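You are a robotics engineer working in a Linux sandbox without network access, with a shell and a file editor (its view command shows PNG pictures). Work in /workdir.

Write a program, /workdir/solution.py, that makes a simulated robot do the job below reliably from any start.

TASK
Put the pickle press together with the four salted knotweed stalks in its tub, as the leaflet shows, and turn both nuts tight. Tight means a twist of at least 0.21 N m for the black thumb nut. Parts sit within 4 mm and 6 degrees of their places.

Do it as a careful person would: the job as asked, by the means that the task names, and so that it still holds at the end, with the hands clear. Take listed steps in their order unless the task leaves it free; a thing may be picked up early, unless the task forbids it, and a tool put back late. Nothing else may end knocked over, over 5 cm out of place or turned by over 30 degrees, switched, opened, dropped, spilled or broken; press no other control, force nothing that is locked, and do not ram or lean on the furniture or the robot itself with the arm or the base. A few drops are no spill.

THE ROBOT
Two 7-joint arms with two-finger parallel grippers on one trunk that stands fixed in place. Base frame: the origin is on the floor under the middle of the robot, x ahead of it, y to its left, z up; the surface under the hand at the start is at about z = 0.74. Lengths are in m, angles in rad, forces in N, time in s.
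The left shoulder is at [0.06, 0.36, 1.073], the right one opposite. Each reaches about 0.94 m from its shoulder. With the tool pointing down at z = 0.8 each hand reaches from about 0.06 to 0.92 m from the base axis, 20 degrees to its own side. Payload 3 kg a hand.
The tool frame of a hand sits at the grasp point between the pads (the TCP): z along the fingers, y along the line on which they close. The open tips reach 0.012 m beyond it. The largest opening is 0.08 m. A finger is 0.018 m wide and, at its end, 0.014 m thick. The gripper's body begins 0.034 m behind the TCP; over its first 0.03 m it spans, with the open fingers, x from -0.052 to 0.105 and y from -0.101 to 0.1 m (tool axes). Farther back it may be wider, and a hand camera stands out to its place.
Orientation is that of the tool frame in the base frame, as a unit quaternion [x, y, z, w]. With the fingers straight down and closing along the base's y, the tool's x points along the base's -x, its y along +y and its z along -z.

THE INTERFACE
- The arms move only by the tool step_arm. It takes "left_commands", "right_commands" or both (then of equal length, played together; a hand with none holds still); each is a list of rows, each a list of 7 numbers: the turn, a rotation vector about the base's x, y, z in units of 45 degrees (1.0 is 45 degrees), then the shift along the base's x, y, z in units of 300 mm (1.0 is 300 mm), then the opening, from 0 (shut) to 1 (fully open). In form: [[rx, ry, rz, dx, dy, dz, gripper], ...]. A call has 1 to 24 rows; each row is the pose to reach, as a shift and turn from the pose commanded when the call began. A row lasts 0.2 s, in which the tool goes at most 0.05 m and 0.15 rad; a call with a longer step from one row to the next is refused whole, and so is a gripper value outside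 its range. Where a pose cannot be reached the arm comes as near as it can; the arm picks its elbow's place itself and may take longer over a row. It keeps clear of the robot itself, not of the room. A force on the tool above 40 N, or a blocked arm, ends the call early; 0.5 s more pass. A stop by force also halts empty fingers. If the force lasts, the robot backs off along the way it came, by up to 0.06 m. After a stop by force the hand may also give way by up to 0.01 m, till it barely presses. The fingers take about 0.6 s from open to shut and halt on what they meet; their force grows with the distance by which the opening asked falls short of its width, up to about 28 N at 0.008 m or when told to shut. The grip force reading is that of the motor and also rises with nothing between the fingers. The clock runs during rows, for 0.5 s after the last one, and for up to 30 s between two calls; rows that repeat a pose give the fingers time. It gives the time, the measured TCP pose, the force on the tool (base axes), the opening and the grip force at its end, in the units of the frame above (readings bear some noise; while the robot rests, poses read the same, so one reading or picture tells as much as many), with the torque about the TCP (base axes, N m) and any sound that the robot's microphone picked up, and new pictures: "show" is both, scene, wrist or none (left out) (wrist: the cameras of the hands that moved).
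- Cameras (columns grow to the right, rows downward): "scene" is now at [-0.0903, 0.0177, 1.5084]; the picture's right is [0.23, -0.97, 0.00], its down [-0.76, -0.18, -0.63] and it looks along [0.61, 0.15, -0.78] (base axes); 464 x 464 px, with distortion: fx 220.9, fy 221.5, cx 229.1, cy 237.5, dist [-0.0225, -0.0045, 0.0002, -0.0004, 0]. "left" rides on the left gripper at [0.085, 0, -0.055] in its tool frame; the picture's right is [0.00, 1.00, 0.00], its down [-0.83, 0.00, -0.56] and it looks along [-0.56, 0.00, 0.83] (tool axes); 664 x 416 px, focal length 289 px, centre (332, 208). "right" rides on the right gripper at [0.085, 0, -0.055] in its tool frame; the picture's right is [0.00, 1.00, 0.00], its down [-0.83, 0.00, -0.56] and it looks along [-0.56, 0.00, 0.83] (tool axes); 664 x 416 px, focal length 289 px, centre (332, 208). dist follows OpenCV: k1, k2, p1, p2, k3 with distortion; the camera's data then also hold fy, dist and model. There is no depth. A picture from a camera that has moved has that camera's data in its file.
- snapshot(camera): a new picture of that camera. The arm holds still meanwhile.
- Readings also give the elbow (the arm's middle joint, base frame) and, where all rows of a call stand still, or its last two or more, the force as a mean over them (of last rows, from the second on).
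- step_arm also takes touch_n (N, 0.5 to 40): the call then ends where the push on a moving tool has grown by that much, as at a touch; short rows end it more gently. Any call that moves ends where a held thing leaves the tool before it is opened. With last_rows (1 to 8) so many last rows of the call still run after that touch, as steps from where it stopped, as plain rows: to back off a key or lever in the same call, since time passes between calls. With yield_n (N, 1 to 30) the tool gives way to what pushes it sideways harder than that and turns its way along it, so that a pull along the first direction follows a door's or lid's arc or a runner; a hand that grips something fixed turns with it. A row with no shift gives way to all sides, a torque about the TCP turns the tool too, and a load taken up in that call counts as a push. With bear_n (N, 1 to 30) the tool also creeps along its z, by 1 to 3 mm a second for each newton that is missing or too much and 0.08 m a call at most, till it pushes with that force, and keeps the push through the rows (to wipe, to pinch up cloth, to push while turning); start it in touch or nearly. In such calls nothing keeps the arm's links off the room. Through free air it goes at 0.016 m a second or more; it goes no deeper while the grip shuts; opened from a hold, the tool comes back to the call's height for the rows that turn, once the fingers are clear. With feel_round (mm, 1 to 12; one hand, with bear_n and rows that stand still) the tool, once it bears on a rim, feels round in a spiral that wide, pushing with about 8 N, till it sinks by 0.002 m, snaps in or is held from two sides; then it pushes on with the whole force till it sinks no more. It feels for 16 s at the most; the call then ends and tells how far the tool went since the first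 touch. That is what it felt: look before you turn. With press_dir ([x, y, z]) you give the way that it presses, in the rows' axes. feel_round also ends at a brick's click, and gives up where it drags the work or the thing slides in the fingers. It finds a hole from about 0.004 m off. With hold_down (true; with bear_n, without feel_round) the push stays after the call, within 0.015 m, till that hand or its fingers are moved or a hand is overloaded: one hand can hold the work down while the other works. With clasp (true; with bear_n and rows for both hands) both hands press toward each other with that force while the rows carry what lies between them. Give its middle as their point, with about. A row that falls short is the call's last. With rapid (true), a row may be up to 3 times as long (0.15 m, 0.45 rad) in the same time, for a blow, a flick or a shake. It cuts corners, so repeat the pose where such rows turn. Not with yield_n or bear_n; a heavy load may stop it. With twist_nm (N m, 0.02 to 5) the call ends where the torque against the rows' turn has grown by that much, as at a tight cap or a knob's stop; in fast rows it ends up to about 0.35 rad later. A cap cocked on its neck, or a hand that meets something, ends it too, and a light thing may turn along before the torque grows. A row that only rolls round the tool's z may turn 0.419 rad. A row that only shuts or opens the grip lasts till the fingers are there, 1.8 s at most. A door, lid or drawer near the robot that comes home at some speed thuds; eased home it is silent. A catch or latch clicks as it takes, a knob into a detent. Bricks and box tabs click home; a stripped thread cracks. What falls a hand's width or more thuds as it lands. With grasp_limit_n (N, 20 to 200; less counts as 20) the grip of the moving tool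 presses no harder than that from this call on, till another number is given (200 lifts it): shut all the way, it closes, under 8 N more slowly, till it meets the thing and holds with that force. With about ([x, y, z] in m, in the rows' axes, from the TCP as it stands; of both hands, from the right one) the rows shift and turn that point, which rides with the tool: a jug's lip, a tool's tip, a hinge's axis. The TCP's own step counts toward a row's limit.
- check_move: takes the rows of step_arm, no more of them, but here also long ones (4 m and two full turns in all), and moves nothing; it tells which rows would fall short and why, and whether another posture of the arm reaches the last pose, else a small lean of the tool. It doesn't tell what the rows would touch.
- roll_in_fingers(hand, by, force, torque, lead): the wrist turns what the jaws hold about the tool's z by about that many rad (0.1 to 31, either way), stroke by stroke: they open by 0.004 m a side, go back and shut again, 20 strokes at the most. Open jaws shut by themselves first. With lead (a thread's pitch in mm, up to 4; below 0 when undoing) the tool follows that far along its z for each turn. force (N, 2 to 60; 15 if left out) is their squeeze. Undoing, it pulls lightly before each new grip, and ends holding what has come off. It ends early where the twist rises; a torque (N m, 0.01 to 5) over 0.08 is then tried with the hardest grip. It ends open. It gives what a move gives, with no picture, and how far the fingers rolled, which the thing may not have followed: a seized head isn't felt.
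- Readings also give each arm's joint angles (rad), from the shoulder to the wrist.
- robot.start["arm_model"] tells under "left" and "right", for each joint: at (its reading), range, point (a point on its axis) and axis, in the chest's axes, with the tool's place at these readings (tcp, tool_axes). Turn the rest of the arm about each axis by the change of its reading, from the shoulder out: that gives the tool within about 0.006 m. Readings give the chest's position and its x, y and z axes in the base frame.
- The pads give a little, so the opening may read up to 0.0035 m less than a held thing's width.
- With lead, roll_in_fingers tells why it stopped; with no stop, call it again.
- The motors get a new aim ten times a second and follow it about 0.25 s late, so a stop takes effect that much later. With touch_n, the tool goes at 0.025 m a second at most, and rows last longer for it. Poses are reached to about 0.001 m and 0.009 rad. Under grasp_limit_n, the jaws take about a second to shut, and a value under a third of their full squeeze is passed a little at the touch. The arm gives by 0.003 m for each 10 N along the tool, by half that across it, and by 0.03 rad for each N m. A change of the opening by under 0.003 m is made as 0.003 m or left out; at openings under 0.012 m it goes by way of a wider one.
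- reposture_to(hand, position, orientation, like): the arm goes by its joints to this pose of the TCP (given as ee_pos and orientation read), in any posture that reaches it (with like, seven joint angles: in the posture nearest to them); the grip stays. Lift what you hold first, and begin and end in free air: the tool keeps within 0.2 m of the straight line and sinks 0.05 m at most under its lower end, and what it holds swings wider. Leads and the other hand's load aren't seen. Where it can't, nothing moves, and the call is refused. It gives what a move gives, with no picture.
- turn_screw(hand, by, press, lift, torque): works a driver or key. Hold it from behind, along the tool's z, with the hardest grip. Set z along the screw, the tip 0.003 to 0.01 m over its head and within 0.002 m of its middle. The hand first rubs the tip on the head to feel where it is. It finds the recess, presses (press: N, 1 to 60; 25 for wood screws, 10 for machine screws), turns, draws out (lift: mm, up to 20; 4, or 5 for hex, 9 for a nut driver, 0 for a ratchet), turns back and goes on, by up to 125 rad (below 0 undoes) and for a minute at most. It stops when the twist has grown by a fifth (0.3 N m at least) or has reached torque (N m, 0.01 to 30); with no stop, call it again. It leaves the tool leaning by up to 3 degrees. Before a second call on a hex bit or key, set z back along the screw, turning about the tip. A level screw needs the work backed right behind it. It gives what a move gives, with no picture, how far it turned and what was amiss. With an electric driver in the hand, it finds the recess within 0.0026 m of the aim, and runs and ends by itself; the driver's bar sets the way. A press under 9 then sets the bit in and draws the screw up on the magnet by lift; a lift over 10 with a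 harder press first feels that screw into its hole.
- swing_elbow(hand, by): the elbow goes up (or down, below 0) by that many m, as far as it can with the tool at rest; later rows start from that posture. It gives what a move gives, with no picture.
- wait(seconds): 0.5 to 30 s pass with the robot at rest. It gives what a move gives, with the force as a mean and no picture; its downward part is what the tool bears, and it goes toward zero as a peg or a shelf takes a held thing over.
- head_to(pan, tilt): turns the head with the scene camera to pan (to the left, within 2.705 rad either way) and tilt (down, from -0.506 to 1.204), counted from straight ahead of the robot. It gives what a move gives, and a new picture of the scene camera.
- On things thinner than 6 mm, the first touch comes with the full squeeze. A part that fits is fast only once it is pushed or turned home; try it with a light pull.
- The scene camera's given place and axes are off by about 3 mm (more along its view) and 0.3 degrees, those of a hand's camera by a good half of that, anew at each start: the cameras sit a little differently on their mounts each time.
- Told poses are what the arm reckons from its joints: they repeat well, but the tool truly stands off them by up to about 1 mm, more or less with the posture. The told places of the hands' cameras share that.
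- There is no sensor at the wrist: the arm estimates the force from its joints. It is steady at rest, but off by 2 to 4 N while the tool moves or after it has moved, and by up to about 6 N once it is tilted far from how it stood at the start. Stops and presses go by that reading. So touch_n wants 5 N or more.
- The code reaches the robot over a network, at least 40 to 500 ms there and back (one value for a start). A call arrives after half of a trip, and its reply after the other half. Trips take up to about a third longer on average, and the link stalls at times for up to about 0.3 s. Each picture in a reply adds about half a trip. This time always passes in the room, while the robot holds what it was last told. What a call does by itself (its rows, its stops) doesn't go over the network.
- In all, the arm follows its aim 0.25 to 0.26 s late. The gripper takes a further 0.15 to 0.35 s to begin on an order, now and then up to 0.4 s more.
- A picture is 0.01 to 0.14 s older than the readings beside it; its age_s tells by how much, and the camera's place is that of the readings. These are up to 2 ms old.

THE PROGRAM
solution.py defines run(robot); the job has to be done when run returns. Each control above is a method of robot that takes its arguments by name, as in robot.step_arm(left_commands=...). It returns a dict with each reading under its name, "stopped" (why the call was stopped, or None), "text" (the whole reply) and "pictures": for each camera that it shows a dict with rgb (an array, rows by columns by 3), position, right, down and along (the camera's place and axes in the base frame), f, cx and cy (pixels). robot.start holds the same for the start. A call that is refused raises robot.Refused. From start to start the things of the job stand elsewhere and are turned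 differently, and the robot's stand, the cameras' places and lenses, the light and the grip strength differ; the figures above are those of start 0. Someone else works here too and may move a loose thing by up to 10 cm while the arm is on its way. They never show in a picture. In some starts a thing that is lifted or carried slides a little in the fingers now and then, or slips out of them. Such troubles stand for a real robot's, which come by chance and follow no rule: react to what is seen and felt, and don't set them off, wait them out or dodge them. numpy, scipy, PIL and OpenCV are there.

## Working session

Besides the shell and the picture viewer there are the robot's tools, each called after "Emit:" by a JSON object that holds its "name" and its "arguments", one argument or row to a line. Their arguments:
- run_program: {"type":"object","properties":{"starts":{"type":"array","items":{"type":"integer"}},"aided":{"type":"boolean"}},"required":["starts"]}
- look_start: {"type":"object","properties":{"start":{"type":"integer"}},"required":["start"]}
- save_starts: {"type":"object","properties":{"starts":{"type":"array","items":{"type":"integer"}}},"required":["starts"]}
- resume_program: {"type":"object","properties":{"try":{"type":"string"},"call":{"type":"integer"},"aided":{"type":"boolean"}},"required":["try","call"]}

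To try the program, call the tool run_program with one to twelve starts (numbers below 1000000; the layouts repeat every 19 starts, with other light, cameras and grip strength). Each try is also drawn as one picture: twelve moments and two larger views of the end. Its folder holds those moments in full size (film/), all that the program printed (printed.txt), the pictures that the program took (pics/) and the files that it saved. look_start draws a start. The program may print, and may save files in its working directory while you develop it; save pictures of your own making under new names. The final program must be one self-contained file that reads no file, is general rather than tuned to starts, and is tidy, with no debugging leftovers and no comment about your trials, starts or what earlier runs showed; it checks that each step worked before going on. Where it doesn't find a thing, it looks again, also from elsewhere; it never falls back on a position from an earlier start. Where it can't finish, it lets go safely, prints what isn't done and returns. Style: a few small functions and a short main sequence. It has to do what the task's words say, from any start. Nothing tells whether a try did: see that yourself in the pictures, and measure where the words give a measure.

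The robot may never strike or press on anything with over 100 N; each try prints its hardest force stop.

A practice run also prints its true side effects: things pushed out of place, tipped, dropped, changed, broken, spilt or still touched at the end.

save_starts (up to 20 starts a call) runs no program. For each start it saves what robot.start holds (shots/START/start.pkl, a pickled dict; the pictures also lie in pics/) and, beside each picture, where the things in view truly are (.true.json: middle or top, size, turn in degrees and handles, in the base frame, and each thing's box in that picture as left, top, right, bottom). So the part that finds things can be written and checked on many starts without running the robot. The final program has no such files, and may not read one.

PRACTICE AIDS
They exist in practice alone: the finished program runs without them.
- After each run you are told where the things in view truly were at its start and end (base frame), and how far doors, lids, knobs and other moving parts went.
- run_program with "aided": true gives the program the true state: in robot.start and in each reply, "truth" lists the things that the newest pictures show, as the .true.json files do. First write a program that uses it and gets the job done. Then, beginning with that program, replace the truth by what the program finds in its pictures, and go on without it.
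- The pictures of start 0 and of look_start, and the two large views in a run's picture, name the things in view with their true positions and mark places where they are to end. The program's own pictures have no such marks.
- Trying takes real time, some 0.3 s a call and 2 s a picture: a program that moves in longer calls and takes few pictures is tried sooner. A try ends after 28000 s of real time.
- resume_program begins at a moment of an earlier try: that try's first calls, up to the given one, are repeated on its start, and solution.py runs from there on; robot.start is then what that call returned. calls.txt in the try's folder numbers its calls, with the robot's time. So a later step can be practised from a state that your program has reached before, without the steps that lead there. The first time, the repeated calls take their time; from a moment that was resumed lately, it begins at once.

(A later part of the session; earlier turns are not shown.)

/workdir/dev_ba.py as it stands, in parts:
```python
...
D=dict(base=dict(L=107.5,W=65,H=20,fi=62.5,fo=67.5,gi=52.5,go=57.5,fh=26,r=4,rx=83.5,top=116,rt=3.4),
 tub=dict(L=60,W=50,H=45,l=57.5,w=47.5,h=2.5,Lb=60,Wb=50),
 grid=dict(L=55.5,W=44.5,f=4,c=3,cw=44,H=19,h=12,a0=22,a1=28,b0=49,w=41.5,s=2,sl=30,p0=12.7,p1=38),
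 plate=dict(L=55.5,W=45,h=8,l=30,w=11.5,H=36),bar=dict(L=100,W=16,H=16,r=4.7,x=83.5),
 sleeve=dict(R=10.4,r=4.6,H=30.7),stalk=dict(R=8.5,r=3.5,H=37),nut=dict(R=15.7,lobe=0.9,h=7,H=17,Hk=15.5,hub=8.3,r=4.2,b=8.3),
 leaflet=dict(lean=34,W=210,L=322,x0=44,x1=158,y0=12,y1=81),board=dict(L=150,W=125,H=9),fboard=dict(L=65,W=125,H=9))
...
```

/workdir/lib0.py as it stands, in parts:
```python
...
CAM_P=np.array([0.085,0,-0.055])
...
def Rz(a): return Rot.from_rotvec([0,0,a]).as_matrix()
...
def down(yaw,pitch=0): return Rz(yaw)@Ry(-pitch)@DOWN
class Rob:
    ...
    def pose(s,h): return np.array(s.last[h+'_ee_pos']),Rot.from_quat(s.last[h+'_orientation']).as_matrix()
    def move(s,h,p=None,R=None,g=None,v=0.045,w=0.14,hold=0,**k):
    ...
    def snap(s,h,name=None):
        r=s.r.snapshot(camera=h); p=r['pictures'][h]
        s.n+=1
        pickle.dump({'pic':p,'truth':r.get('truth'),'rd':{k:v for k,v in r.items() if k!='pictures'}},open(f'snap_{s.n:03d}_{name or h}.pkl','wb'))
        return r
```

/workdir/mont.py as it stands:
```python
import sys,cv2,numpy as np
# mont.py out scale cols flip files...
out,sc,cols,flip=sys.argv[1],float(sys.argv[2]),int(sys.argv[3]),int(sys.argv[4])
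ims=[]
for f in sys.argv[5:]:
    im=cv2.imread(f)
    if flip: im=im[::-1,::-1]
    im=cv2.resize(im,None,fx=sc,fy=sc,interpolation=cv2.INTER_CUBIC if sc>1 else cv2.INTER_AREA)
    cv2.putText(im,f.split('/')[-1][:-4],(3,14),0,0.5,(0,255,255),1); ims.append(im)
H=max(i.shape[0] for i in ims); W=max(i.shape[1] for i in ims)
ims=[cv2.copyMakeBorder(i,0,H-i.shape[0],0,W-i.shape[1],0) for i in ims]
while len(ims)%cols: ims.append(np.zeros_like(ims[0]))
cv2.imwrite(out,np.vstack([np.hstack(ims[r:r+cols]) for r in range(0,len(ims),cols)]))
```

```bash
cd /workdir; R=$(ls -d runs/* | tail -1); echo $R; cat $R/printed.txt | grep -v '^up\|^down\|^shut.*stalk' | sed 's/None {}//' | cut -c1-330
```

```text
runs/004_start0
shut 11.2 [0.5363, 0.354, 0.7863] [0.698, 0.716, -0.001, 0.003] F [0.9, 0.7, 1.1] w 0.0028 27.8 
hover [0.4656 0.0454 0.816 ] 19.9 [0.4654, 0.0457, 0.8151] [0.039, 0.999, -0.003, 0.0] F [-0.6, -0.7, -1.3] w 0.0028 28.1 
STOP stopped in row 1 (left hand): the force on the tool changed by as much as was asked; the commanded pose now lies on the row's line, as far along as the tool got
placed tub 22.2 [0.4661, 0.0443, 0.7975] [0.039, 0.999, 0.0, 0.003] F [-1.1, 0.4, 0.3] w 0.0028 27.7 stopped in row 1 (left hand): the force on the tool changed by as much as was asked; the commanded pose now lies on the row's line, as far along as the tool got {}
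    [([0.462, -0.003, 0.782], -4.0, 0)]
shut 34.8 [0.3882, 0.3504, 0.7679] [-0.011, 1.0, -0.001, -0.002] F [-0.9, 0.5, -0.2] w 0.0064 28.0 
hover [ 0.4594 -0.033   0.8335] 44.1 [0.4589, -0.0327, 0.8329] [0.735, 0.678, 0.001, 0.0] F [1.0, 0.5, -0.3] w 0.0063 28.2 
STOP stopped in row 2 (left hand): the force on the tool changed by as much as was asked; the commanded pose now lies on the row's line, as far along as the tool got
short left [ 0.459 -0.033  0.778] [ 0.46  -0.033  0.783] 3.665]
chest position: [0.0, -0.0003, 1.073]
chest axes: [[1.0, 0.0, 0.0], [0.0, 1.0, 0.0], [0.0, 0.0, 1.0]]
head pan, tilt: [0.236, 0.895]
stopped in row 2 (left hand): the force on the tool changed by as much as was asked; the commanded pose now lies on the row's line, as far along as the tool got
placed grid 47.7 [0.4602, -0.0326, 0.7829] [0.733, 0.681, -0.001, -0.001] F [1.1, -0.2, 1.1] w 0.0063 28.4 stopped in row 2 (left hand): the force on the tool changed by as much as was asked; the commanded pose now lies on the row's line, as far along as the tool got {}
    [([0.462, -0.004, 0.773], 176.0, 0)]
shut 61.6 [0.4423, 0.2019, 0.7694] [-0.013, 1.0, 0.0, 0.0] F [-1.1, 0.3, 0.7] w 0.0701 27.6 
hover [ 0.5007 -0.0062  0.832 ] 69.0 [0.5002, -0.0058, 0.8324] [0.038, 0.999, 0.0, 0.002] F [0.3, -0.1, -1.0] w 0.0701 28.0 
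STOP stopped in row 1 (left hand): the force on the tool changed by as much as was asked; the commanded pose now lies on the row's line, as far along as the tool got
placed stalk 71.2 [0.5019, -0.0068, 0.8177] [0.041, 0.999, -0.001, -0.003] F [0.1, 0.2, 2.5] w 0.0701 27.9 stopped in row 1 (left hand): the force on the tool changed by as much as was asked; the commanded pose now lies on the row's line, as far along as the tool got {}
    [([0.5, -0.007, 0.776], -94.0, 6), ([0.47, 0.203, 0.757], -88.0, 5), ([0.537, 0.135, 0.757], -147.0, 8), ([0.6, 0.258, 0.748], 93.0, 0)]
shut 83.6 [0.4702, 0.2037, 0.7681] [-0.014, 1.0, -0.003, 0.0] F [-0.7, -1.0, 0.6] w 0.0701 27.7 
hover [ 0.4748 -0.0041  0.832 ] 92.7 [0.4751, -0.0038, 0.8307] [0.039, 0.999, 0.0, 0.0] F [0.1, 0.3, 1.0] w 0.0701 27.7 
placed stalk 94.5 [0.4746, -0.0044, 0.8175] [0.039, 0.999, 0.0, 0.001] F [0.2, 0.8, 1.1] w 0.0701 27.6 
    [([0.5, -0.007, 0.776], -94.0, 6), ([0.475, -0.004, 0.776], -94.0, 7), ([0.537, 0.135, 0.757], -147.0, 8), ([0.6, 0.258, 0.748], 93.0, 0)]
shut 107.7 [0.5993, 0.2582, 0.7595] [-0.023, 1.0, 0.001, 0.0] F [0.8, 1.3, 0.4] w 0.0701 27.9 
hover [ 0.4488 -0.0021  0.832 ] 116.0 [0.4492, -0.002, 0.8316] [0.038, 0.999, 0.001, -0.004] F [0.1, -0.3, 0.4] w 0.0701 27.5 
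placed stalk 117.8 [0.4478, -0.0022, 0.8175] [0.043, 0.999, -0.001, 0.002] F [0.7, -1.0, 1.5] w 0.0701 27.6 
    [([0.5, -0.007, 0.776], -94.0, 7), ([0.475, -0.004, 0.776], -95.0, 7), ([0.537, 0.135, 0.757], -147.0, 8), ([0.449, -0.002, 0.776], 85.0, 2)]
shut 130.6 [0.5371, 0.1351, 0.7687] [0.479, 0.878, 0.0, 0.001] F [-0.5, 1.5, 1.6] w 0.0701 27.8 
hover [ 0.4229 -0.      0.832 ] 138.7 [0.4231, 0.0001, 0.8317] [0.038, 0.999, -0.002, -0.003] F [-0.5, 0.4, 0.6] w 0.0701 27.6 
STOP stopped in row 1 (left hand): the force on the tool changed by as much as was asked; the commanded pose now lies on the row's line, as far along as the tool got
placed stalk 140.8 [0.4229, 0.0001, 0.8175] [0.037, 0.999, -0.001, 0.001] F [0.3, 0.1, -0.1] w 0.0701 27.6 stopped in row 1 (left hand): the force on the tool changed by as much as was asked; the commanded pose now lies on the row's line, as far along as the tool got {}
    [([0.5, -0.007, 0.776], -94.0, 7), ([0.475, -0.004, 0.776], -95.0, 7), ([0.423, 0.0, 0.776], -94.0, 8), ([0.449, -0.002, 0.776], 85.0, 3)]
shut 153.1 [0.3465, 0.1796, 0.7814] [0.144, 0.99, 0.0, -0.001] F [-0.5, -0.6, 1.7] w 0.0236 28.0 
hover [ 0.4618 -0.0031  0.8475] 160.4 [0.4625, -0.0029, 0.847] [0.038, 0.999, 0.001, 0.0] F [-0.5, -0.2, -0.5] w 0.0236 27.4 
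STOP stopped in row 1 (left hand): the force on the tool changed by as much as was asked; the commanded pose now lies on the row's line, as far along as the tool got
short left [ 0.462 -0.003  0.812] [ 0.461 -0.004  0.817] 2.094]
chest position: [0.0, -0.0003, 1.073]
chest axes: [[1.0, 0.0, 0.0], [0.0, 1.0, 0.0], [0.0, 0.0, 1.0]]
head pan, tilt: [0.236, 0.895]
stopped in row 1 (left hand): the force on the tool changed by as much as was asked; the commanded pose now lies on the row's line, as far along as the tool got
placed plate 163.2 [0.4612, -0.0036, 0.8174] [0.037, 0.999, 0.0, -0.001] F [0.3, 0.1, 0.0] w 0.0236 27.7 stopped in row 1 (left hand): the force on the tool changed by as much as was asked; the commanded pose now lies on the row's line, as far along as the tool got {}
    [([0.462, -0.004, 0.803], 175.0, 0)]
shut 177.9 [0.4564, -0.1707, 0.8119] [0.0, 1.0, 0.0, 0.001] F [1.0, 1.4, -0.3] w 0.019 27.7 
hover [0.3791 0.0034 0.935 ] 184.9 [0.379, 0.0029, 0.9349] [0.041, 0.999, -0.002, -0.001] F [0.6, 1.5, -1.2] w 0.019 28.1 
placed sleeve 190.6 [0.3793, 0.0039, 0.8245] [0.037, 0.999, 0.003, 0.001] F [-1.2, 0.9, -0.1] w 0.0189 27.9 
    [([0.511, -0.113, 0.75], 10.0, 90), ([0.379, 0.004, 0.791], -73.0, 0)]
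shut 203.4 [0.4657, -0.2581, 0.7649] [0.039, 0.999, 0.003, 0.002] F [-1.4, 1.4, -0.7] w 0.0316 28.1 
hover [ 0.4618 -0.0031  0.894 ] 211.0 [0.4626, -0.0041, 0.8936] [0.041, 0.999, 0.0, -0.001] F [1.5, 1.4, -1.7] w 0.0316 27.9 
STOP stopped in row 2 (right hand): the force on the tool changed by as much as was asked; the commanded pose now lies on the row's line, as far along as the tool got
short right [ 0.462 -0.003  0.834] [ 0.461 -0.003  0.837]  position: [-0.0001, -0.0003, 1.073]
chest axes: [[1.0, 0.0, 0.0001], [0.0, 1.0, 0.0], [-0.0001, 0.0, 1.0]]
head pan, tilt: [0.236, 0.895]
stopped in row 2 (right hand): the force on the tool changed by as much as was asked; the commanded pose now lies on the row's line, as far along as the tool got
placed bar 214.8 [0.4613, -0.0034, 0.837] [0.037, 0.999, 0.0, -0.002] F [0.4, 1.7, 0.7] w 0.0316 27.7 stopped in row 2 (right hand): the force on the tool changed by as much as was asked; the commanded pose now lies on the row's line, as far along as the tool got {}
    [([0.461, -0.004, 0.829], -5.0, 0)]
shut 227.1 [0.406, -0.1795, 0.7664] [0.001, 1.0, 0.001, -0.001] F [1.1, 0.7, -0.6] w 0.0322 27.6 
hover [0.3791 0.0034 0.898 ] 236.1 [0.3789, 0.0036, 0.8973] [0.04, 0.999, -0.002, 0.0] F [0.9, 1.8, -0.8] w 0.0322 27.7 
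placed nut 238.4 [0.3792, 0.0034, 0.8687] [0.036, 0.999, 0.003, -0.002] F [0.7, 1.1, -0.7] w 0.0322 28.1 
roll 267.0 [0.3786, 0.0033, 0.8669] [0.036, 0.999, 0.001, -0.001] F [1.4, -0.2, -0.1] w 0.0503 0.0 None {'fingers rolled': 6.283, 'strokes': 3}

    [([0.378, 0.003, 0.852], 86.0, 0), ([0.291, -0.043, 0.748], -18.0, 0)]
roll 296.9 [0.3781, 0.0031, 0.8653] [0.037, 0.999, 0.004, 0.005] F [0.8, 0.6, 0.1] w 0.0503 0.0 None {'fingers rolled': 6.283, 'strokes': 3}

    [([0.378, 0.002, 0.851], 87.0, 0), ([0.291, -0.043, 0.748], -18.0, 0)]
```

```bash
cd /workdir; P=runs/004_start0/pics; F=($(ls $P/*.png | grep -v 000_)); echo ${#F[@]}; python3 mont.py v/a.png 0.72 4 1 ${F[@]:0:12} ${F[@]:23:1} ${F[@]:25:3} ${F[@]:28:14}
```

```text
41
```

View /workdir/v/a.png

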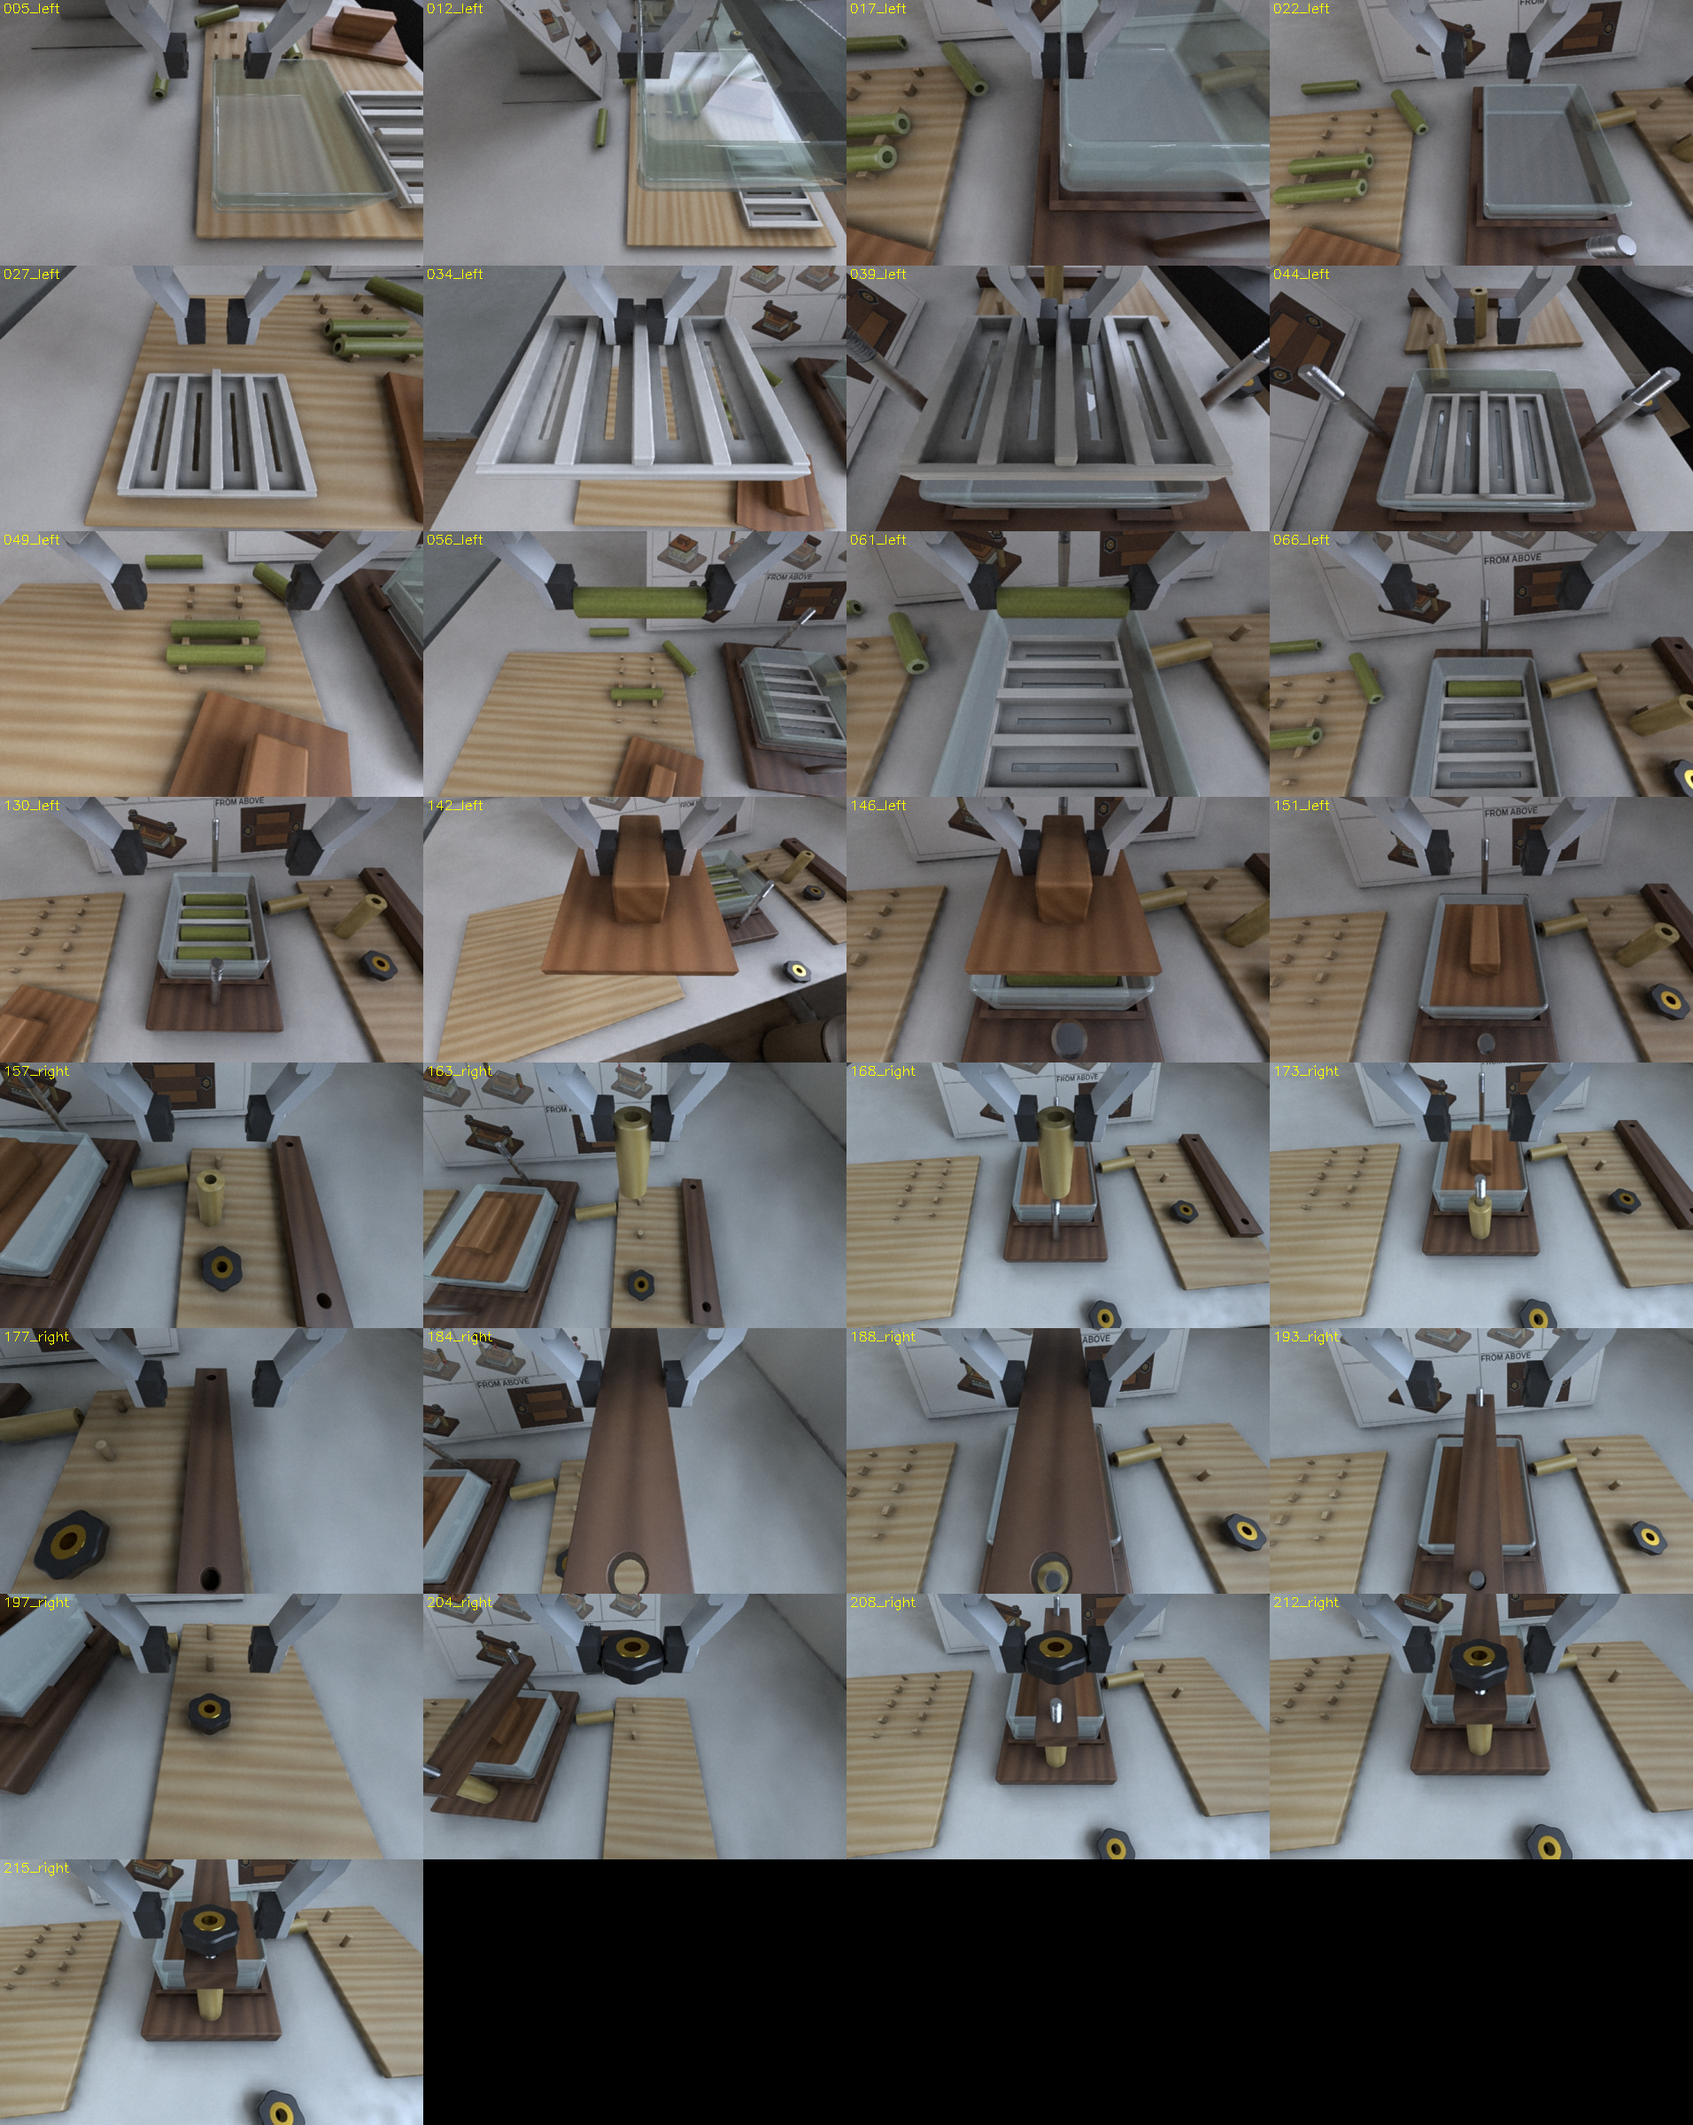

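```bash
cd /workdir; cat lib0.py > solution.py; cat >> solution.py <<'E'
def run(robot):
    b=Rob.__new__(Rob); b.r=robot; b.n=0; b.g={'right':0.6,'left':1}; h='right'; rad=np.radians
    b.last=robot.wait(seconds=0.5)
    def info(tag):
        l=b.last; print(tag,l['t'],l[h+'_ee_pos'],'yaw %.1f'%np.degrees(np.arctan2(-b.pose(h)[1][1,0],-b.pose(h)[1][0,0])),'F',l[h+'_wrist_force'],'T',l[h+'_wrist_torque'],'w',l[h+'_gripper_width'],l[h+'_gripper_force'],l['stopped'],{k:v for k,v in l.items() if not k.startswith(('left_','right_','chest','head','t','pic','stopped','left joints','right joints'))})
    def tr(): print('   ',[(t['centre'],t['yaw'],t['tilt']) for t in b.snap(h)['truth'] if 'nut' in t['name'] or 'base' in t['name']])
    p,R=b.pose(h); b.move(h,p-[0,0,0.003])
    b.last=robot.roll_in_fingers(hand=h,by=31,lead=1.25,force=15,torque=0.3); info('roll'); print([l for l in b.last['text'].split('\n') if not l.startswith(('left_','right_','chest','head'))]); tr()
    b.last=robot.roll_in_fingers(hand=h,by=6,lead=1.25,force=15,torque=0.3); info('roll'); tr()
    p,R=b.pose(h); b.move(h,R=Rz(rad(30))@R,g=0.6); info('back'); b.move(h,g=0,hold=1); info('shut')
    for i in range(10):
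        p,R=b.pose(h); b.move(h,R=Rz(rad(-2))@R,hold=2); info('twist')
        if abs(b.last['right_wrist_torque'][2])>0.5: break
    b.move(h,g=0.6,hold=2); info('open'); tr()
    b.move(h,b.pose(h)[0]+[0,0,0.08])
E
```

```text
(no output)
```

Emit:
{"name": "resume_program", "arguments": {
  "try": "runs/004_start0",
  "call": 182,
  "aided": true
}}

```text
start 0: the program ran to its end; ended at 416 s after 21 calls; force stops 0; side effects: none; picture: runs/005_start0/film.png
truly, at the start (base frame, m): press base middle [0.461, -0.004, 0.798], turned -5.0 degrees; pickle tub middle [0.489, 0.353, 0.771], turned -88.0 degrees; drain grid middle [0.359, 0.35, 0.758], turned -88.0 degrees; pressing plate middle [0.346, 0.179, 0.767], turned 163.0 degrees; salted knotweed stalk middle [0.442, 0.202, 0.757], turned -88.0 degrees; salted knotweed stalk middle [0.47, 0.203, 0.757], turned -88.0 degrees; salted knotweed stalk middle [0.537, 0.135, 0.757], turned -147.0 degrees; salted knotweed stalk middle [0.6, 0.258, 0.748], turned 93.0 degrees; press bar middle [0.465, -0.259, 0.757], turned -5.0 degrees; bamboo sleeve middle [0.511, -0.113, 0.75], turned 10.0 degrees; bamboo sleeve middle [0.456, -0.171, 0.78], turned -70.0 degrees; black thumb nut middle [0.405, -0.18, 0.757], turned 90.0 degrees; black thumb nut middle [0.291, -0.043, 0.748], turned -18.0 degrees; pickle press leaflet middle [0.721, -0.014, 0.873], turned -86.0 degrees; pickling board middle [0.427, 0.277, 0.749], turned -88.0 degrees; fittings board middle [0.435, -0.21, 0.753], turned -90.0 degrees
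truly, at the end (base frame, m): press base middle [0.46, -0.004, 0.798], turned -4.0 degrees; pickle tub middle [0.46, -0.003, 0.782], turned -4.0 degrees; drain grid middle [0.461, -0.004, 0.773], turned 177.0 degrees; pressing plate middle [0.46, -0.004, 0.803], turned 176.0 degrees; salted knotweed stalk middle [0.499, -0.007, 0.776], turned -93.0 degrees; salted knotweed stalk middle [0.474, -0.004, 0.776], turned -94.0 degrees; salted knotweed stalk middle [0.422, -0.001, 0.776], turned -93.0 degrees; salted knotweed stalk middle [0.448, -0.003, 0.776], turned 86.0 degrees; press bar middle [0.46, -0.005, 0.829], turned -4.0 degrees; bamboo sleeve middle [0.511, -0.113, 0.75], turned 10.0 degrees; bamboo sleeve middle [0.378, 0.002, 0.791], turned -73.0 degrees; black thumb nut middle [0.378, 0.002, 0.847], turned -139.0 degrees; black thumb nut middle [0.291, -0.043, 0.748], turned -18.0 degrees; fittings board middle [0.435, -0.21, 0.753], turned -90.0 degrees; pickling board middle [0.427, 0.277, 0.749], turned -88.0 degrees; pickle press leaflet middle [0.721, -0.014, 0.873], turned -86.0 degrees
roll 364.6 [0.378, 0.0024, 0.8602] yaw -44.4 F [-0.1, 0.9, -0.6] T [-0.12, -0.13, 0.18] w 0.0504 0.0 None {'fingers rolled': 16.406, 'strokes': 6}
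['t: 364.6', 'fingers rolled: 16.406', 'strokes: 6']
    [([0.461, -0.004, 0.798], -4.0, 0), ([0.378, 0.002, 0.848], -132.0, 0), ([0.291, -0.043, 0.748], -18.0, 0)]
roll 394.5 [0.378, 0.0021, 0.8595] yaw -28.1 F [-1.6, 1.8, -0.8] T [-0.17, -0.23, 0.05] w 0.0503 0.0 None {'fingers rolled': 6.004, 'strokes': 3}
    [([0.46, -0.004, 0.798], -4.0, 0), ([0.378, 0.002, 0.847], -115.0, 0), ([0.291, -0.043, 0.748], -18.0, 0)]
back 396.5 [0.3781, 0.0024, 0.8584] yaw 1.9 F [0.3, 1.5, -0.5] T [-0.14, -0.09, 0.06] w 0.0473 0.1 None {}
shut 398.2 [0.3781, 0.0025, 0.8591] yaw 1.7 F [0.5, 0.8, -0.1] T [-0.07, -0.12, 0.04] w 0.0281 28.2 None {}
twist 399.6 [0.3781, 0.0025, 0.8591] yaw -0.3 F [0.9, 1.4, -0.8] T [-0.11, -0.1, 0.12] w 0.0281 28.0 None {}
twist 401.0 [0.3781, 0.0025, 0.8591] yaw -2.1 F [0.3, 1.5, -0.7] T [-0.05, 0.0, 0.1] w 0.0281 27.9 None {}
twist 402.4 [0.3781, 0.0025, 0.8591] yaw -4.1 F [0.7, 0.9, -0.5] T [-0.03, 0.01, 0.15] w 0.0281 28.1 None {}
twist 403.8 [0.3781, 0.0025, 0.8591] yaw -6.1 F [0.8, 1.9, -0.8] T [-0.15, 0.08, 0.2] w 0.0281 28.2 None {}
twist 405.2 [0.3781, 0.0025, 0.859] yaw -8.1 F [0.1, 1.7, -1.1] T [-0.15, 0.03, 0.24] w 0.0281 28.1 None {}
twist 406.6 [0.3781, 0.0025, 0.859] yaw -10.0 F [0.4, 2.1, -1.9] T [-0.21, 0.05, 0.14] w 0.0281 28.2 None {}
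twist 408.0 [0.3781, 0.0025, 0.859] yaw -11.9 F [0.8, 1.4, -1.7] T [-0.15, 0.07, 0.21] w 0.0281 27.0 None {}
twist 409.4 [0.3781, 0.0025, 0.859] yaw -14.2 F [0.3, 2.1, -2.0] T [-0.24, 0.03, 0.15] w 0.0281 27.8 None {}
twist 410.7 [0.3781, 0.0025, 0.859] yaw -16.1 F [0.2, 0.9, -2.5] T [-0.12, -0.01, 0.09] w 0.0281 27.6 None {}
twist 412.1 [0.3781, 0.0025, 0.859] yaw -17.9 F [-0.5, 1.1, -2.2] T [-0.11, -0.02, 0.05] w 0.0281 28.3 None {}
open 413.9 [0.3781, 0.0025, 0.859] yaw -18.4 F [-0.6, 0.9, -1.5] T [-0.12, -0.06, 0.04] w 0.0481 0.1 None {}
    [([0.46, -0.004, 0.798], -4.0, 0), ([0.378, 0.002, 0.847], -139.0, 0), ([0.291, -0.043, 0.748], -18.0, 0)]
```

```bash
cd /workdir; R=$(ls -d runs/* | tail -1); echo $R; head -12 $R/printed.txt | sed 's/None {}//' | cut -c1-700
```

```text
runs/005_start0
roll 364.6 [0.378, 0.0024, 0.8602] yaw -44.4 F [-0.1, 0.9, -0.6] T [-0.12, -0.13, 0.18] w 0.0504 0.0 None {'fingers rolled': 16.406, 'strokes': 6}
['t: 364.6', 'fingers rolled: 16.406', 'strokes: 6']
    [([0.461, -0.004, 0.798], -4.0, 0), ([0.378, 0.002, 0.848], -132.0, 0), ([0.291, -0.043, 0.748], -18.0, 0)]
roll 394.5 [0.378, 0.0021, 0.8595] yaw -28.1 F [-1.6, 1.8, -0.8] T [-0.17, -0.23, 0.05] w 0.0503 0.0 None {'fingers rolled': 6.004, 'strokes': 3}
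    [([0.46, -0.004, 0.798], -4.0, 0), ([0.378, 0.002, 0.847], -115.0, 0), ([0.291, -0.043, 0.748], -18.0, 0)]
back 396.5 [0.3781, 0.0024, 0.8584] yaw 1.9 F [0.3, 1.5, -0.5] T [-0.14, -0.09, 0.06] w 0.0473 0.1 
shut 398.2 [0.3781, 0.0025, 0.8591] yaw 1.7 F [0.5, 0.8, -0.1] T [-0.07, -0.12, 0.04] w 0.0281 28.2 
twist 399.6 [0.3781, 0.0025, 0.8591] yaw -0.3 F [0.9, 1.4, -0.8] T [-0.11, -0.1, 0.12] w 0.0281 28.0 
twist 401.0 [0.3781, 0.0025, 0.8591] yaw -2.1 F [0.3, 1.5, -0.7] T [-0.05, 0.0, 0.1] w 0.0281 27.9 
twist 402.4 [0.3781, 0.0025, 0.8591] yaw -4.1 F [0.7, 0.9, -0.5] T [-0.03, 0.01, 0.15] w 0.0281 28.1 
twist 403.8 [0.3781, 0.0025, 0.8591] yaw -6.1 F [0.8, 1.9, -0.8] T [-0.15, 0.08, 0.2] w 0.0281 28.2 
twist 405.2 [0.3781, 0.0025, 0.859] yaw -8.1 F [0.1, 1.7, -1.1] T [-0.15, 0.03, 0.24] w 0.0281 28.1 
```

```bash
cd /workdir; cat lib0.py > solution.py; cat >> solution.py <<'E'
def run(robot):
    import time
    b=Rob.__new__(Rob); b.r=robot; b.n=0; b.g={'right':0.6,'left':1}; h='right'; rad=np.radians
    b.last=robot.wait(seconds=0.5); t0=time.time(); out=open('log.txt','w')
    def info(tag):
        l=b.last; print(tag,'%.0f'%(time.time()-t0),l['t'],l[h+'_ee_pos'],'yaw %.1f'%np.degrees(np.arctan2(-b.pose(h)[1][1,0],-b.pose(h)[1][0,0])),'q7',l['right_joint angles'][6],'F',l[h+'_wrist_force'],'Tz',l[h+'_wrist_torque'][2],'w',l[h+'_gripper_width'],(l['stopped'] or '')[:50],{k:v for k,v in l.items() if not k.startswith(('left_','right_','chest','head','t','pic','stopped','left joints','right joints'))} or '',file=out,flush=True)
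    def tr(): print('   ',[(t['centre'][2],t['yaw']) for t in b.snap(h)['truth'] if ('nut' in t['name'] and t['centre'][2]>.8) or 'base' in t['name']],file=out)
    def roll(a,step,g,dz=0,**k):
        n=int(np.ceil(abs(a)/step)); b.g[h]=g
        b.last=robot.step_arm(right_commands=[[0,0,a*(i+1)/n/45,0,0,dz*(i+1)/n/.3,g] for i in range(n)],**k)
    p,R=b.pose(h); b.move(h,p-[0,0,0.003]); roll(180,23,.6); info('wind'); tr()
    for i in range(4):
        b.move(h,g=0); info('shut'); roll(-240,23,0,-0.0008); info('turn'); b.move(h,g=.55); roll(240,23,.55); info('back')
    tr(); b.move(h,g=0); info('shut')
    for i in range(3): b.last=robot.wait(seconds=0.5); info('rest')
    for k in range(4):
        for i in range(8):
            roll(-30,5,0,-0.0001,twist_nm=0.35); info('slow')
            if b.last['stopped']: break
        tr()
        if b.last['stopped']: break
        b.move(h,g=.55); roll(240,23,.55); b.move(h,g=0); info('shut')
    for i in range(8):
        roll(-2,2,0); info('more'); tr()
    b.move(h,g=0.6,hold=2); info('open'); tr()
    b.move(h,b.pose(h)[0]+[0,0,0.08])
E
```

```text
(no output)
```

Emit:
{"name": "resume_program", "arguments": {
  "try": "runs/004_start0",
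  "call": 182,
  "aided": true
}}

```text
start 0: the program ran to its end; ended at 417 s after 73 calls; force stops 0; side effects: none; picture: runs/006_start0/film.png
truly, at the start (base frame, m): press base middle [0.461, -0.004, 0.798], turned -5.0 degrees; pickle tub middle [0.489, 0.353, 0.771], turned -88.0 degrees; drain grid middle [0.359, 0.35, 0.758], turned -88.0 degrees; pressing plate middle [0.346, 0.179, 0.767], turned 163.0 degrees; salted knotweed stalk middle [0.442, 0.202, 0.757], turned -88.0 degrees; salted knotweed stalk middle [0.47, 0.203, 0.757], turned -88.0 degrees; salted knotweed stalk middle [0.537, 0.135, 0.757], turned -147.0 degrees; salted knotweed stalk middle [0.6, 0.258, 0.748], turned 93.0 degrees; press bar middle [0.465, -0.259, 0.757], turned -5.0 degrees; bamboo sleeve middle [0.511, -0.113, 0.75], turned 10.0 degrees; bamboo sleeve middle [0.456, -0.171, 0.78], turned -70.0 degrees; black thumb nut middle [0.405, -0.18, 0.757], turned 90.0 degrees; black thumb nut middle [0.291, -0.043, 0.748], turned -18.0 degrees; pickle press leaflet middle [0.721, -0.014, 0.873], turned -86.0 degrees; pickling board middle [0.427, 0.277, 0.749], turned -88.0 degrees; fittings board middle [0.435, -0.21, 0.753], turned -90.0 degrees
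truly, at the end (base frame, m): press base middle [0.456, -0.024, 0.798], turned -19.0 degrees; pickle tub middle [0.456, -0.023, 0.782], turned -19.0 degrees; drain grid middle [0.457, -0.024, 0.773], turned 162.0 degrees; pressing plate middle [0.456, -0.024, 0.803], turned 161.0 degrees; salted knotweed stalk middle [0.493, -0.037, 0.776], turned -108.0 degrees; salted knotweed stalk middle [0.469, -0.027, 0.776], turned -109.0 degrees; salted knotweed stalk middle [0.42, -0.011, 0.776], turned -108.0 degrees; salted knotweed stalk middle [0.444, -0.02, 0.776], turned 71.0 degrees; press bar middle [0.455, -0.024, 0.829], turned -19.0 degrees; bamboo sleeve middle [0.499, -0.132, 0.75], turned 42.0 degrees; bamboo sleeve middle [0.378, 0.004, 0.791], turned -88.0 degrees; black thumb nut middle [0.378, 0.003, 0.846], turned -6.0 degrees; black thumb nut middle [0.291, -0.043, 0.748], turned -18.0 degrees; fittings board middle [0.434, -0.221, 0.753], turned -94.0 degrees; pickling board middle [0.427, 0.277, 0.749], turned -88.0 degrees; pickle press leaflet middle [0.721, -0.014, 0.873], turned -86.0 degrees
```

```bash
cd /workdir; R=$(ls -d runs/* | tail -1); echo $R; cat $R/log.txt | tr -d '[],' | cut -c1-200
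```

```text
runs/006_start0
wind 4 302.6 0.3777 0.0029 0.8623 yaw 176.4 q7 -1.953 F 0.8 0.4 0.0 Tz 0.04 w 0.0473  
    (0.798 -4.0) (0.851 87.0)
shut 7 304.9 0.3776 0.003 0.8625 yaw 175.9 q7 -1.946 F 0.8 0.6 0.0 Tz 0.09 w 0.0322  
turn 15 308.1 0.3781 0.0024 0.8618 yaw -64.3 q7 2.047 F 0.4 0.0 -1.3 Tz 0.07 w 0.0322  
back 19 312.4 0.3777 0.0023 0.8612 yaw 176.6 q7 -1.962 F 0.6 0.4 0.5 Tz 0.03 w 0.0442  
shut 23 314.3 0.3775 0.0026 0.8614 yaw 176.2 q7 -1.955 F 0.3 0.4 0.3 Tz 0.07 w 0.0322  
turn 33 317.4 0.3774 0.0027 0.8605 yaw -64.0 q7 2.033 F 0.1 0.3 0.6 Tz 0.12 w 0.0322  
back 39 321.8 0.3779 0.0028 0.861 yaw 176.3 q7 -1.948 F 0.8 0.9 -0.6 Tz 0.2 w 0.0442  
shut 43 323.7 0.3779 0.0026 0.8609 yaw 175.9 q7 -1.941 F 1.1 0.0 -0.3 Tz 0.11 w 0.0322  
turn 52 326.7 0.3773 0.0029 0.8601 yaw -64.3 q7 2.051 F -1.0 2.2 -0.6 Tz -0.04 w 0.0322  
back 57 331.2 0.3778 0.0024 0.8602 yaw 176.1 q7 -1.955 F -0.1 1.8 -1.2 Tz 0.07 w 0.0442  
shut 62 333.1 0.3779 0.0026 0.8602 yaw 175.8 q7 -1.946 F 0.6 0.9 -1.0 Tz 0.12 w 0.0322  
turn 74 336.1 0.3772 0.0028 0.8593 yaw -64.3 q7 2.04 F -2.5 -1.3 -1.2 Tz 0.01 w 0.0322  
back 81 340.3 0.3773 0.0028 0.8591 yaw 176.4 q7 -1.939 F -0.9 -0.4 -1.1 Tz 0.15 w 0.0442  
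    (0.798 -4.0) (0.848 -154.0)
shut 87 342.7 0.3774 0.0025 0.8591 yaw 175.9 q7 -1.934 F -0.8 0.0 -1.3 Tz 0.15 w 0.0322  
rest 92 344.0 0.3774 0.0025 0.8591 yaw 175.9 q7 -1.934 F -0.7 0.1 -1.4 Tz 0.15 w 0.0322  
rest 96 345.3 0.3774 0.0025 0.8591 yaw 175.9 q7 -1.934 F -0.9 0.0 -1.3 Tz 0.16 w 0.0322  
rest 99 346.6 0.3774 0.0025 0.8591 yaw 175.9 q7 -1.934 F -0.8 0.0 -1.2 Tz 0.15 w 0.0322  
slow 106 348.6 0.3774 0.0025 0.859 yaw 145.8 q7 -1.463 F 0.0 0.9 -0.4 Tz 0.09 w 0.0322  
slow 112 350.6 0.3775 0.0025 0.8589 yaw 116.0 q7 -0.988 F 0.6 1.3 0.2 Tz 0.05 w 0.0322  
slow 119 352.6 0.3775 0.0025 0.8588 yaw 86.1 q7 -0.503 F 0.7 0.8 0.6 Tz 0.16 w 0.0322  
slow 126 354.5 0.3776 0.0025 0.859 yaw 55.7 q7 -0.002 F -0.2 1.0 -0.5 Tz 0.11 w 0.0322  
slow 132 356.5 0.3776 0.0024 0.8589 yaw 26.0 q7 0.499 F 0.3 0.8 -0.3 Tz 0.03 w 0.0322  
slow 140 358.5 0.3775 0.0024 0.8588 yaw -4.0 q7 1.007 F 0.1 -0.2 0.0 Tz 0.06 w 0.0322  
slow 147 360.5 0.3775 0.0024 0.8587 yaw -33.9 q7 1.527 F -0.8 1.0 -0.6 Tz 0.03 w 0.0322  
slow 154 362.5 0.3774 0.0024 0.8586 yaw -64.3 q7 2.04 F -0.4 2.5 -2.2 Tz 0.08 w 0.0322  
    (0.798 -4.0) (0.847 -34.0)
shut 167 369.0 0.3773 0.0027 0.8586 yaw 175.8 q7 -1.941 F 0.4 1.6 -0.1 Tz 0.16 w 0.0322  
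slow 174 370.9 0.3774 0.0028 0.8585 yaw 146.0 q7 -1.471 F -1.2 1.4 -1.1 Tz 0.1 w 0.0322  
slow 181 372.9 0.3774 0.0028 0.8584 yaw 115.9 q7 -0.993 F 0.6 1.6 -0.5 Tz 0.0 w 0.0322  
slow 187 374.9 0.3775 0.0028 0.8583 yaw 85.9 q7 -0.506 F -1.5 0.8 0.1 Tz 0.11 w 0.0322  
slow 194 376.9 0.3776 0.0027 0.8582 yaw 55.9 q7 -0.01 F 1.5 0.1 -0.2 Tz 0.03 w 0.0322  
slow 200 378.9 0.3776 0.0026 0.8581 yaw 25.9 q7 0.496 F -1.0 1.1 -0.9 Tz 0.09 w 0.0322  
slow 206 380.9 0.3777 0.0023 0.8578 yaw -4.4 q7 1.009 F 0.2 -0.5 1.1 Tz 0.05 w 0.0322  
slow 214 382.9 0.3776 0.0022 0.8577 yaw -34.0 q7 1.525 F -0.4 0.3 -0.7 Tz 0.12 w 0.0322  
slow 220 385.0 0.3776 0.0022 0.8576 yaw -63.9 q7 2.028 F -0.7 1.3 0.0 Tz 0.13 w 0.0322  
    (0.798 -4.0) (0.846 86.0)
shut 233 391.6 0.3778 0.0024 0.8574 yaw 175.9 q7 -1.946 F -0.2 0.5 -1.1 Tz 0.07 w 0.0322  
slow 241 393.6 0.3778 0.0022 0.8573 yaw 146.1 q7 -1.477 F -2.2 2.6 -0.5 Tz 0.1 w 0.0322  
slow 250 396.4 0.3777 0.0021 0.8573 yaw 116.4 q7 -1.007 F -1.3 -1.4 1.5 Tz 0.38 w 0.0322  
slow 257 398.8 0.3776 0.0028 0.8573 yaw 86.2 q7 -0.508 F 1.8 2.3 -1.2 Tz 0.37 w 0.0281  
slow 268 401.2 0.3782 0.0035 0.8573 yaw 68.0 q7 -0.206 F -0.4 1.3 0.8 Tz -0.21 w 0.0281 stopped in row 5 (right hand): the torque grew by  
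    (0.798 -9.0) (0.846 9.0)
more 275 402.7 0.3778 0.004 0.8573 yaw 67.3 q7 -0.188 F -1.3 1.1 2.5 Tz 0.58 w 0.0281  
    (0.798 -9.0) (0.846 8.0)
more 283 404.2 0.3778 0.0042 0.8569 yaw 65.5 q7 -0.157 F -0.3 4.2 -0.2 Tz 0.6 w 0.0281  
    (0.798 -10.0) (0.846 6.0)
more 290 405.6 0.3781 0.0039 0.8569 yaw 63.4 q7 -0.127 F -0.1 4.9 0.0 Tz 0.69 w 0.0281  
    (0.798 -11.0) (0.846 4.0)
more 298 407.2 0.3783 0.004 0.8569 yaw 61.2 q7 -0.084 F 1.0 2.6 1.3 Tz 0.72 w 0.0281  
    (0.798 -12.0) (0.846 2.0)
more 304 408.7 0.3778 0.004 0.8569 yaw 59.4 q7 -0.056 F -1.3 0.4 2.5 Tz 0.74 w 0.0281  
    (0.798 -14.0) (0.846 0.0)
more 312 410.1 0.3781 0.0041 0.8568 yaw 57.0 q7 -0.014 F 2.1 3.6 -1.2 Tz 0.35 w 0.0282  
    (0.798 -15.0) (0.846 -2.0)
more 320 411.6 0.3783 0.0036 0.8571 yaw 55.2 q7 0.017 F 2.6 1.7 -0.7 Tz 0.27 w 0.0282  
    (0.798 -17.0) (0.846 -4.0)
more 328 413.1 0.378 0.0039 0.8571 yaw 53.0 q7 0.054 F 0.3 1.3 1.4 Tz 0.53 w 0.0282  
    (0.798 -19.0) (0.846 -6.0)
open 335 415.1 0.3779 0.0037 0.8569 yaw 52.7 q7 0.059 F -0.2 0.2 0.1 Tz 0.06 w 0.0482  
    (0.798 -19.0) (0.846 -6.0)
```

```bash
cd /workdir
cat lib0.py > solution.py; cat >> solution.py <<'E'
def run(robot):
    b=Rob(robot); rad=np.radians
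    def both(L,Rr):
        rows={}; n=1; D={}
        for h,(c,yaw,tilt) in(('left',L),('right',Rr)):
            R=down(rad(yaw),rad(tilt-34.2)); p=np.array(c)-R@CAM_P; p0,R0=b.pose(h); D[h]=(Rot.from_matrix(R@R0.T).as_rotvec(),p-p0)
            n=max(n,int(np.ceil(max(np.linalg.norm(D[h][0])/.14,np.linalg.norm(D[h][1])/.045))))
        for h,(rv,d) in D.items(): rows[h+'_commands']=[[float(x) for x in list(rv*min(1,(j+1)/n)/(np.pi/4))+list(d*min(1,(j+1)/n)/.3)+[1]] for j in range(n+1)]
        b.last=robot.step_arm(show='wrist',**rows)
        if b.last['stopped']: print(b.last['stopped'])
    both(([.52,.28,1.11],0,15),([.52,-.22,1.11],0,15))
    both(([.36,.28,1.06],0,5),([.36,-.22,1.06],0,5))
    both(([.40,.40,1.06],-45,22),([.40,-.34,1.06],45,22))
E
```

```text
(no output)
```

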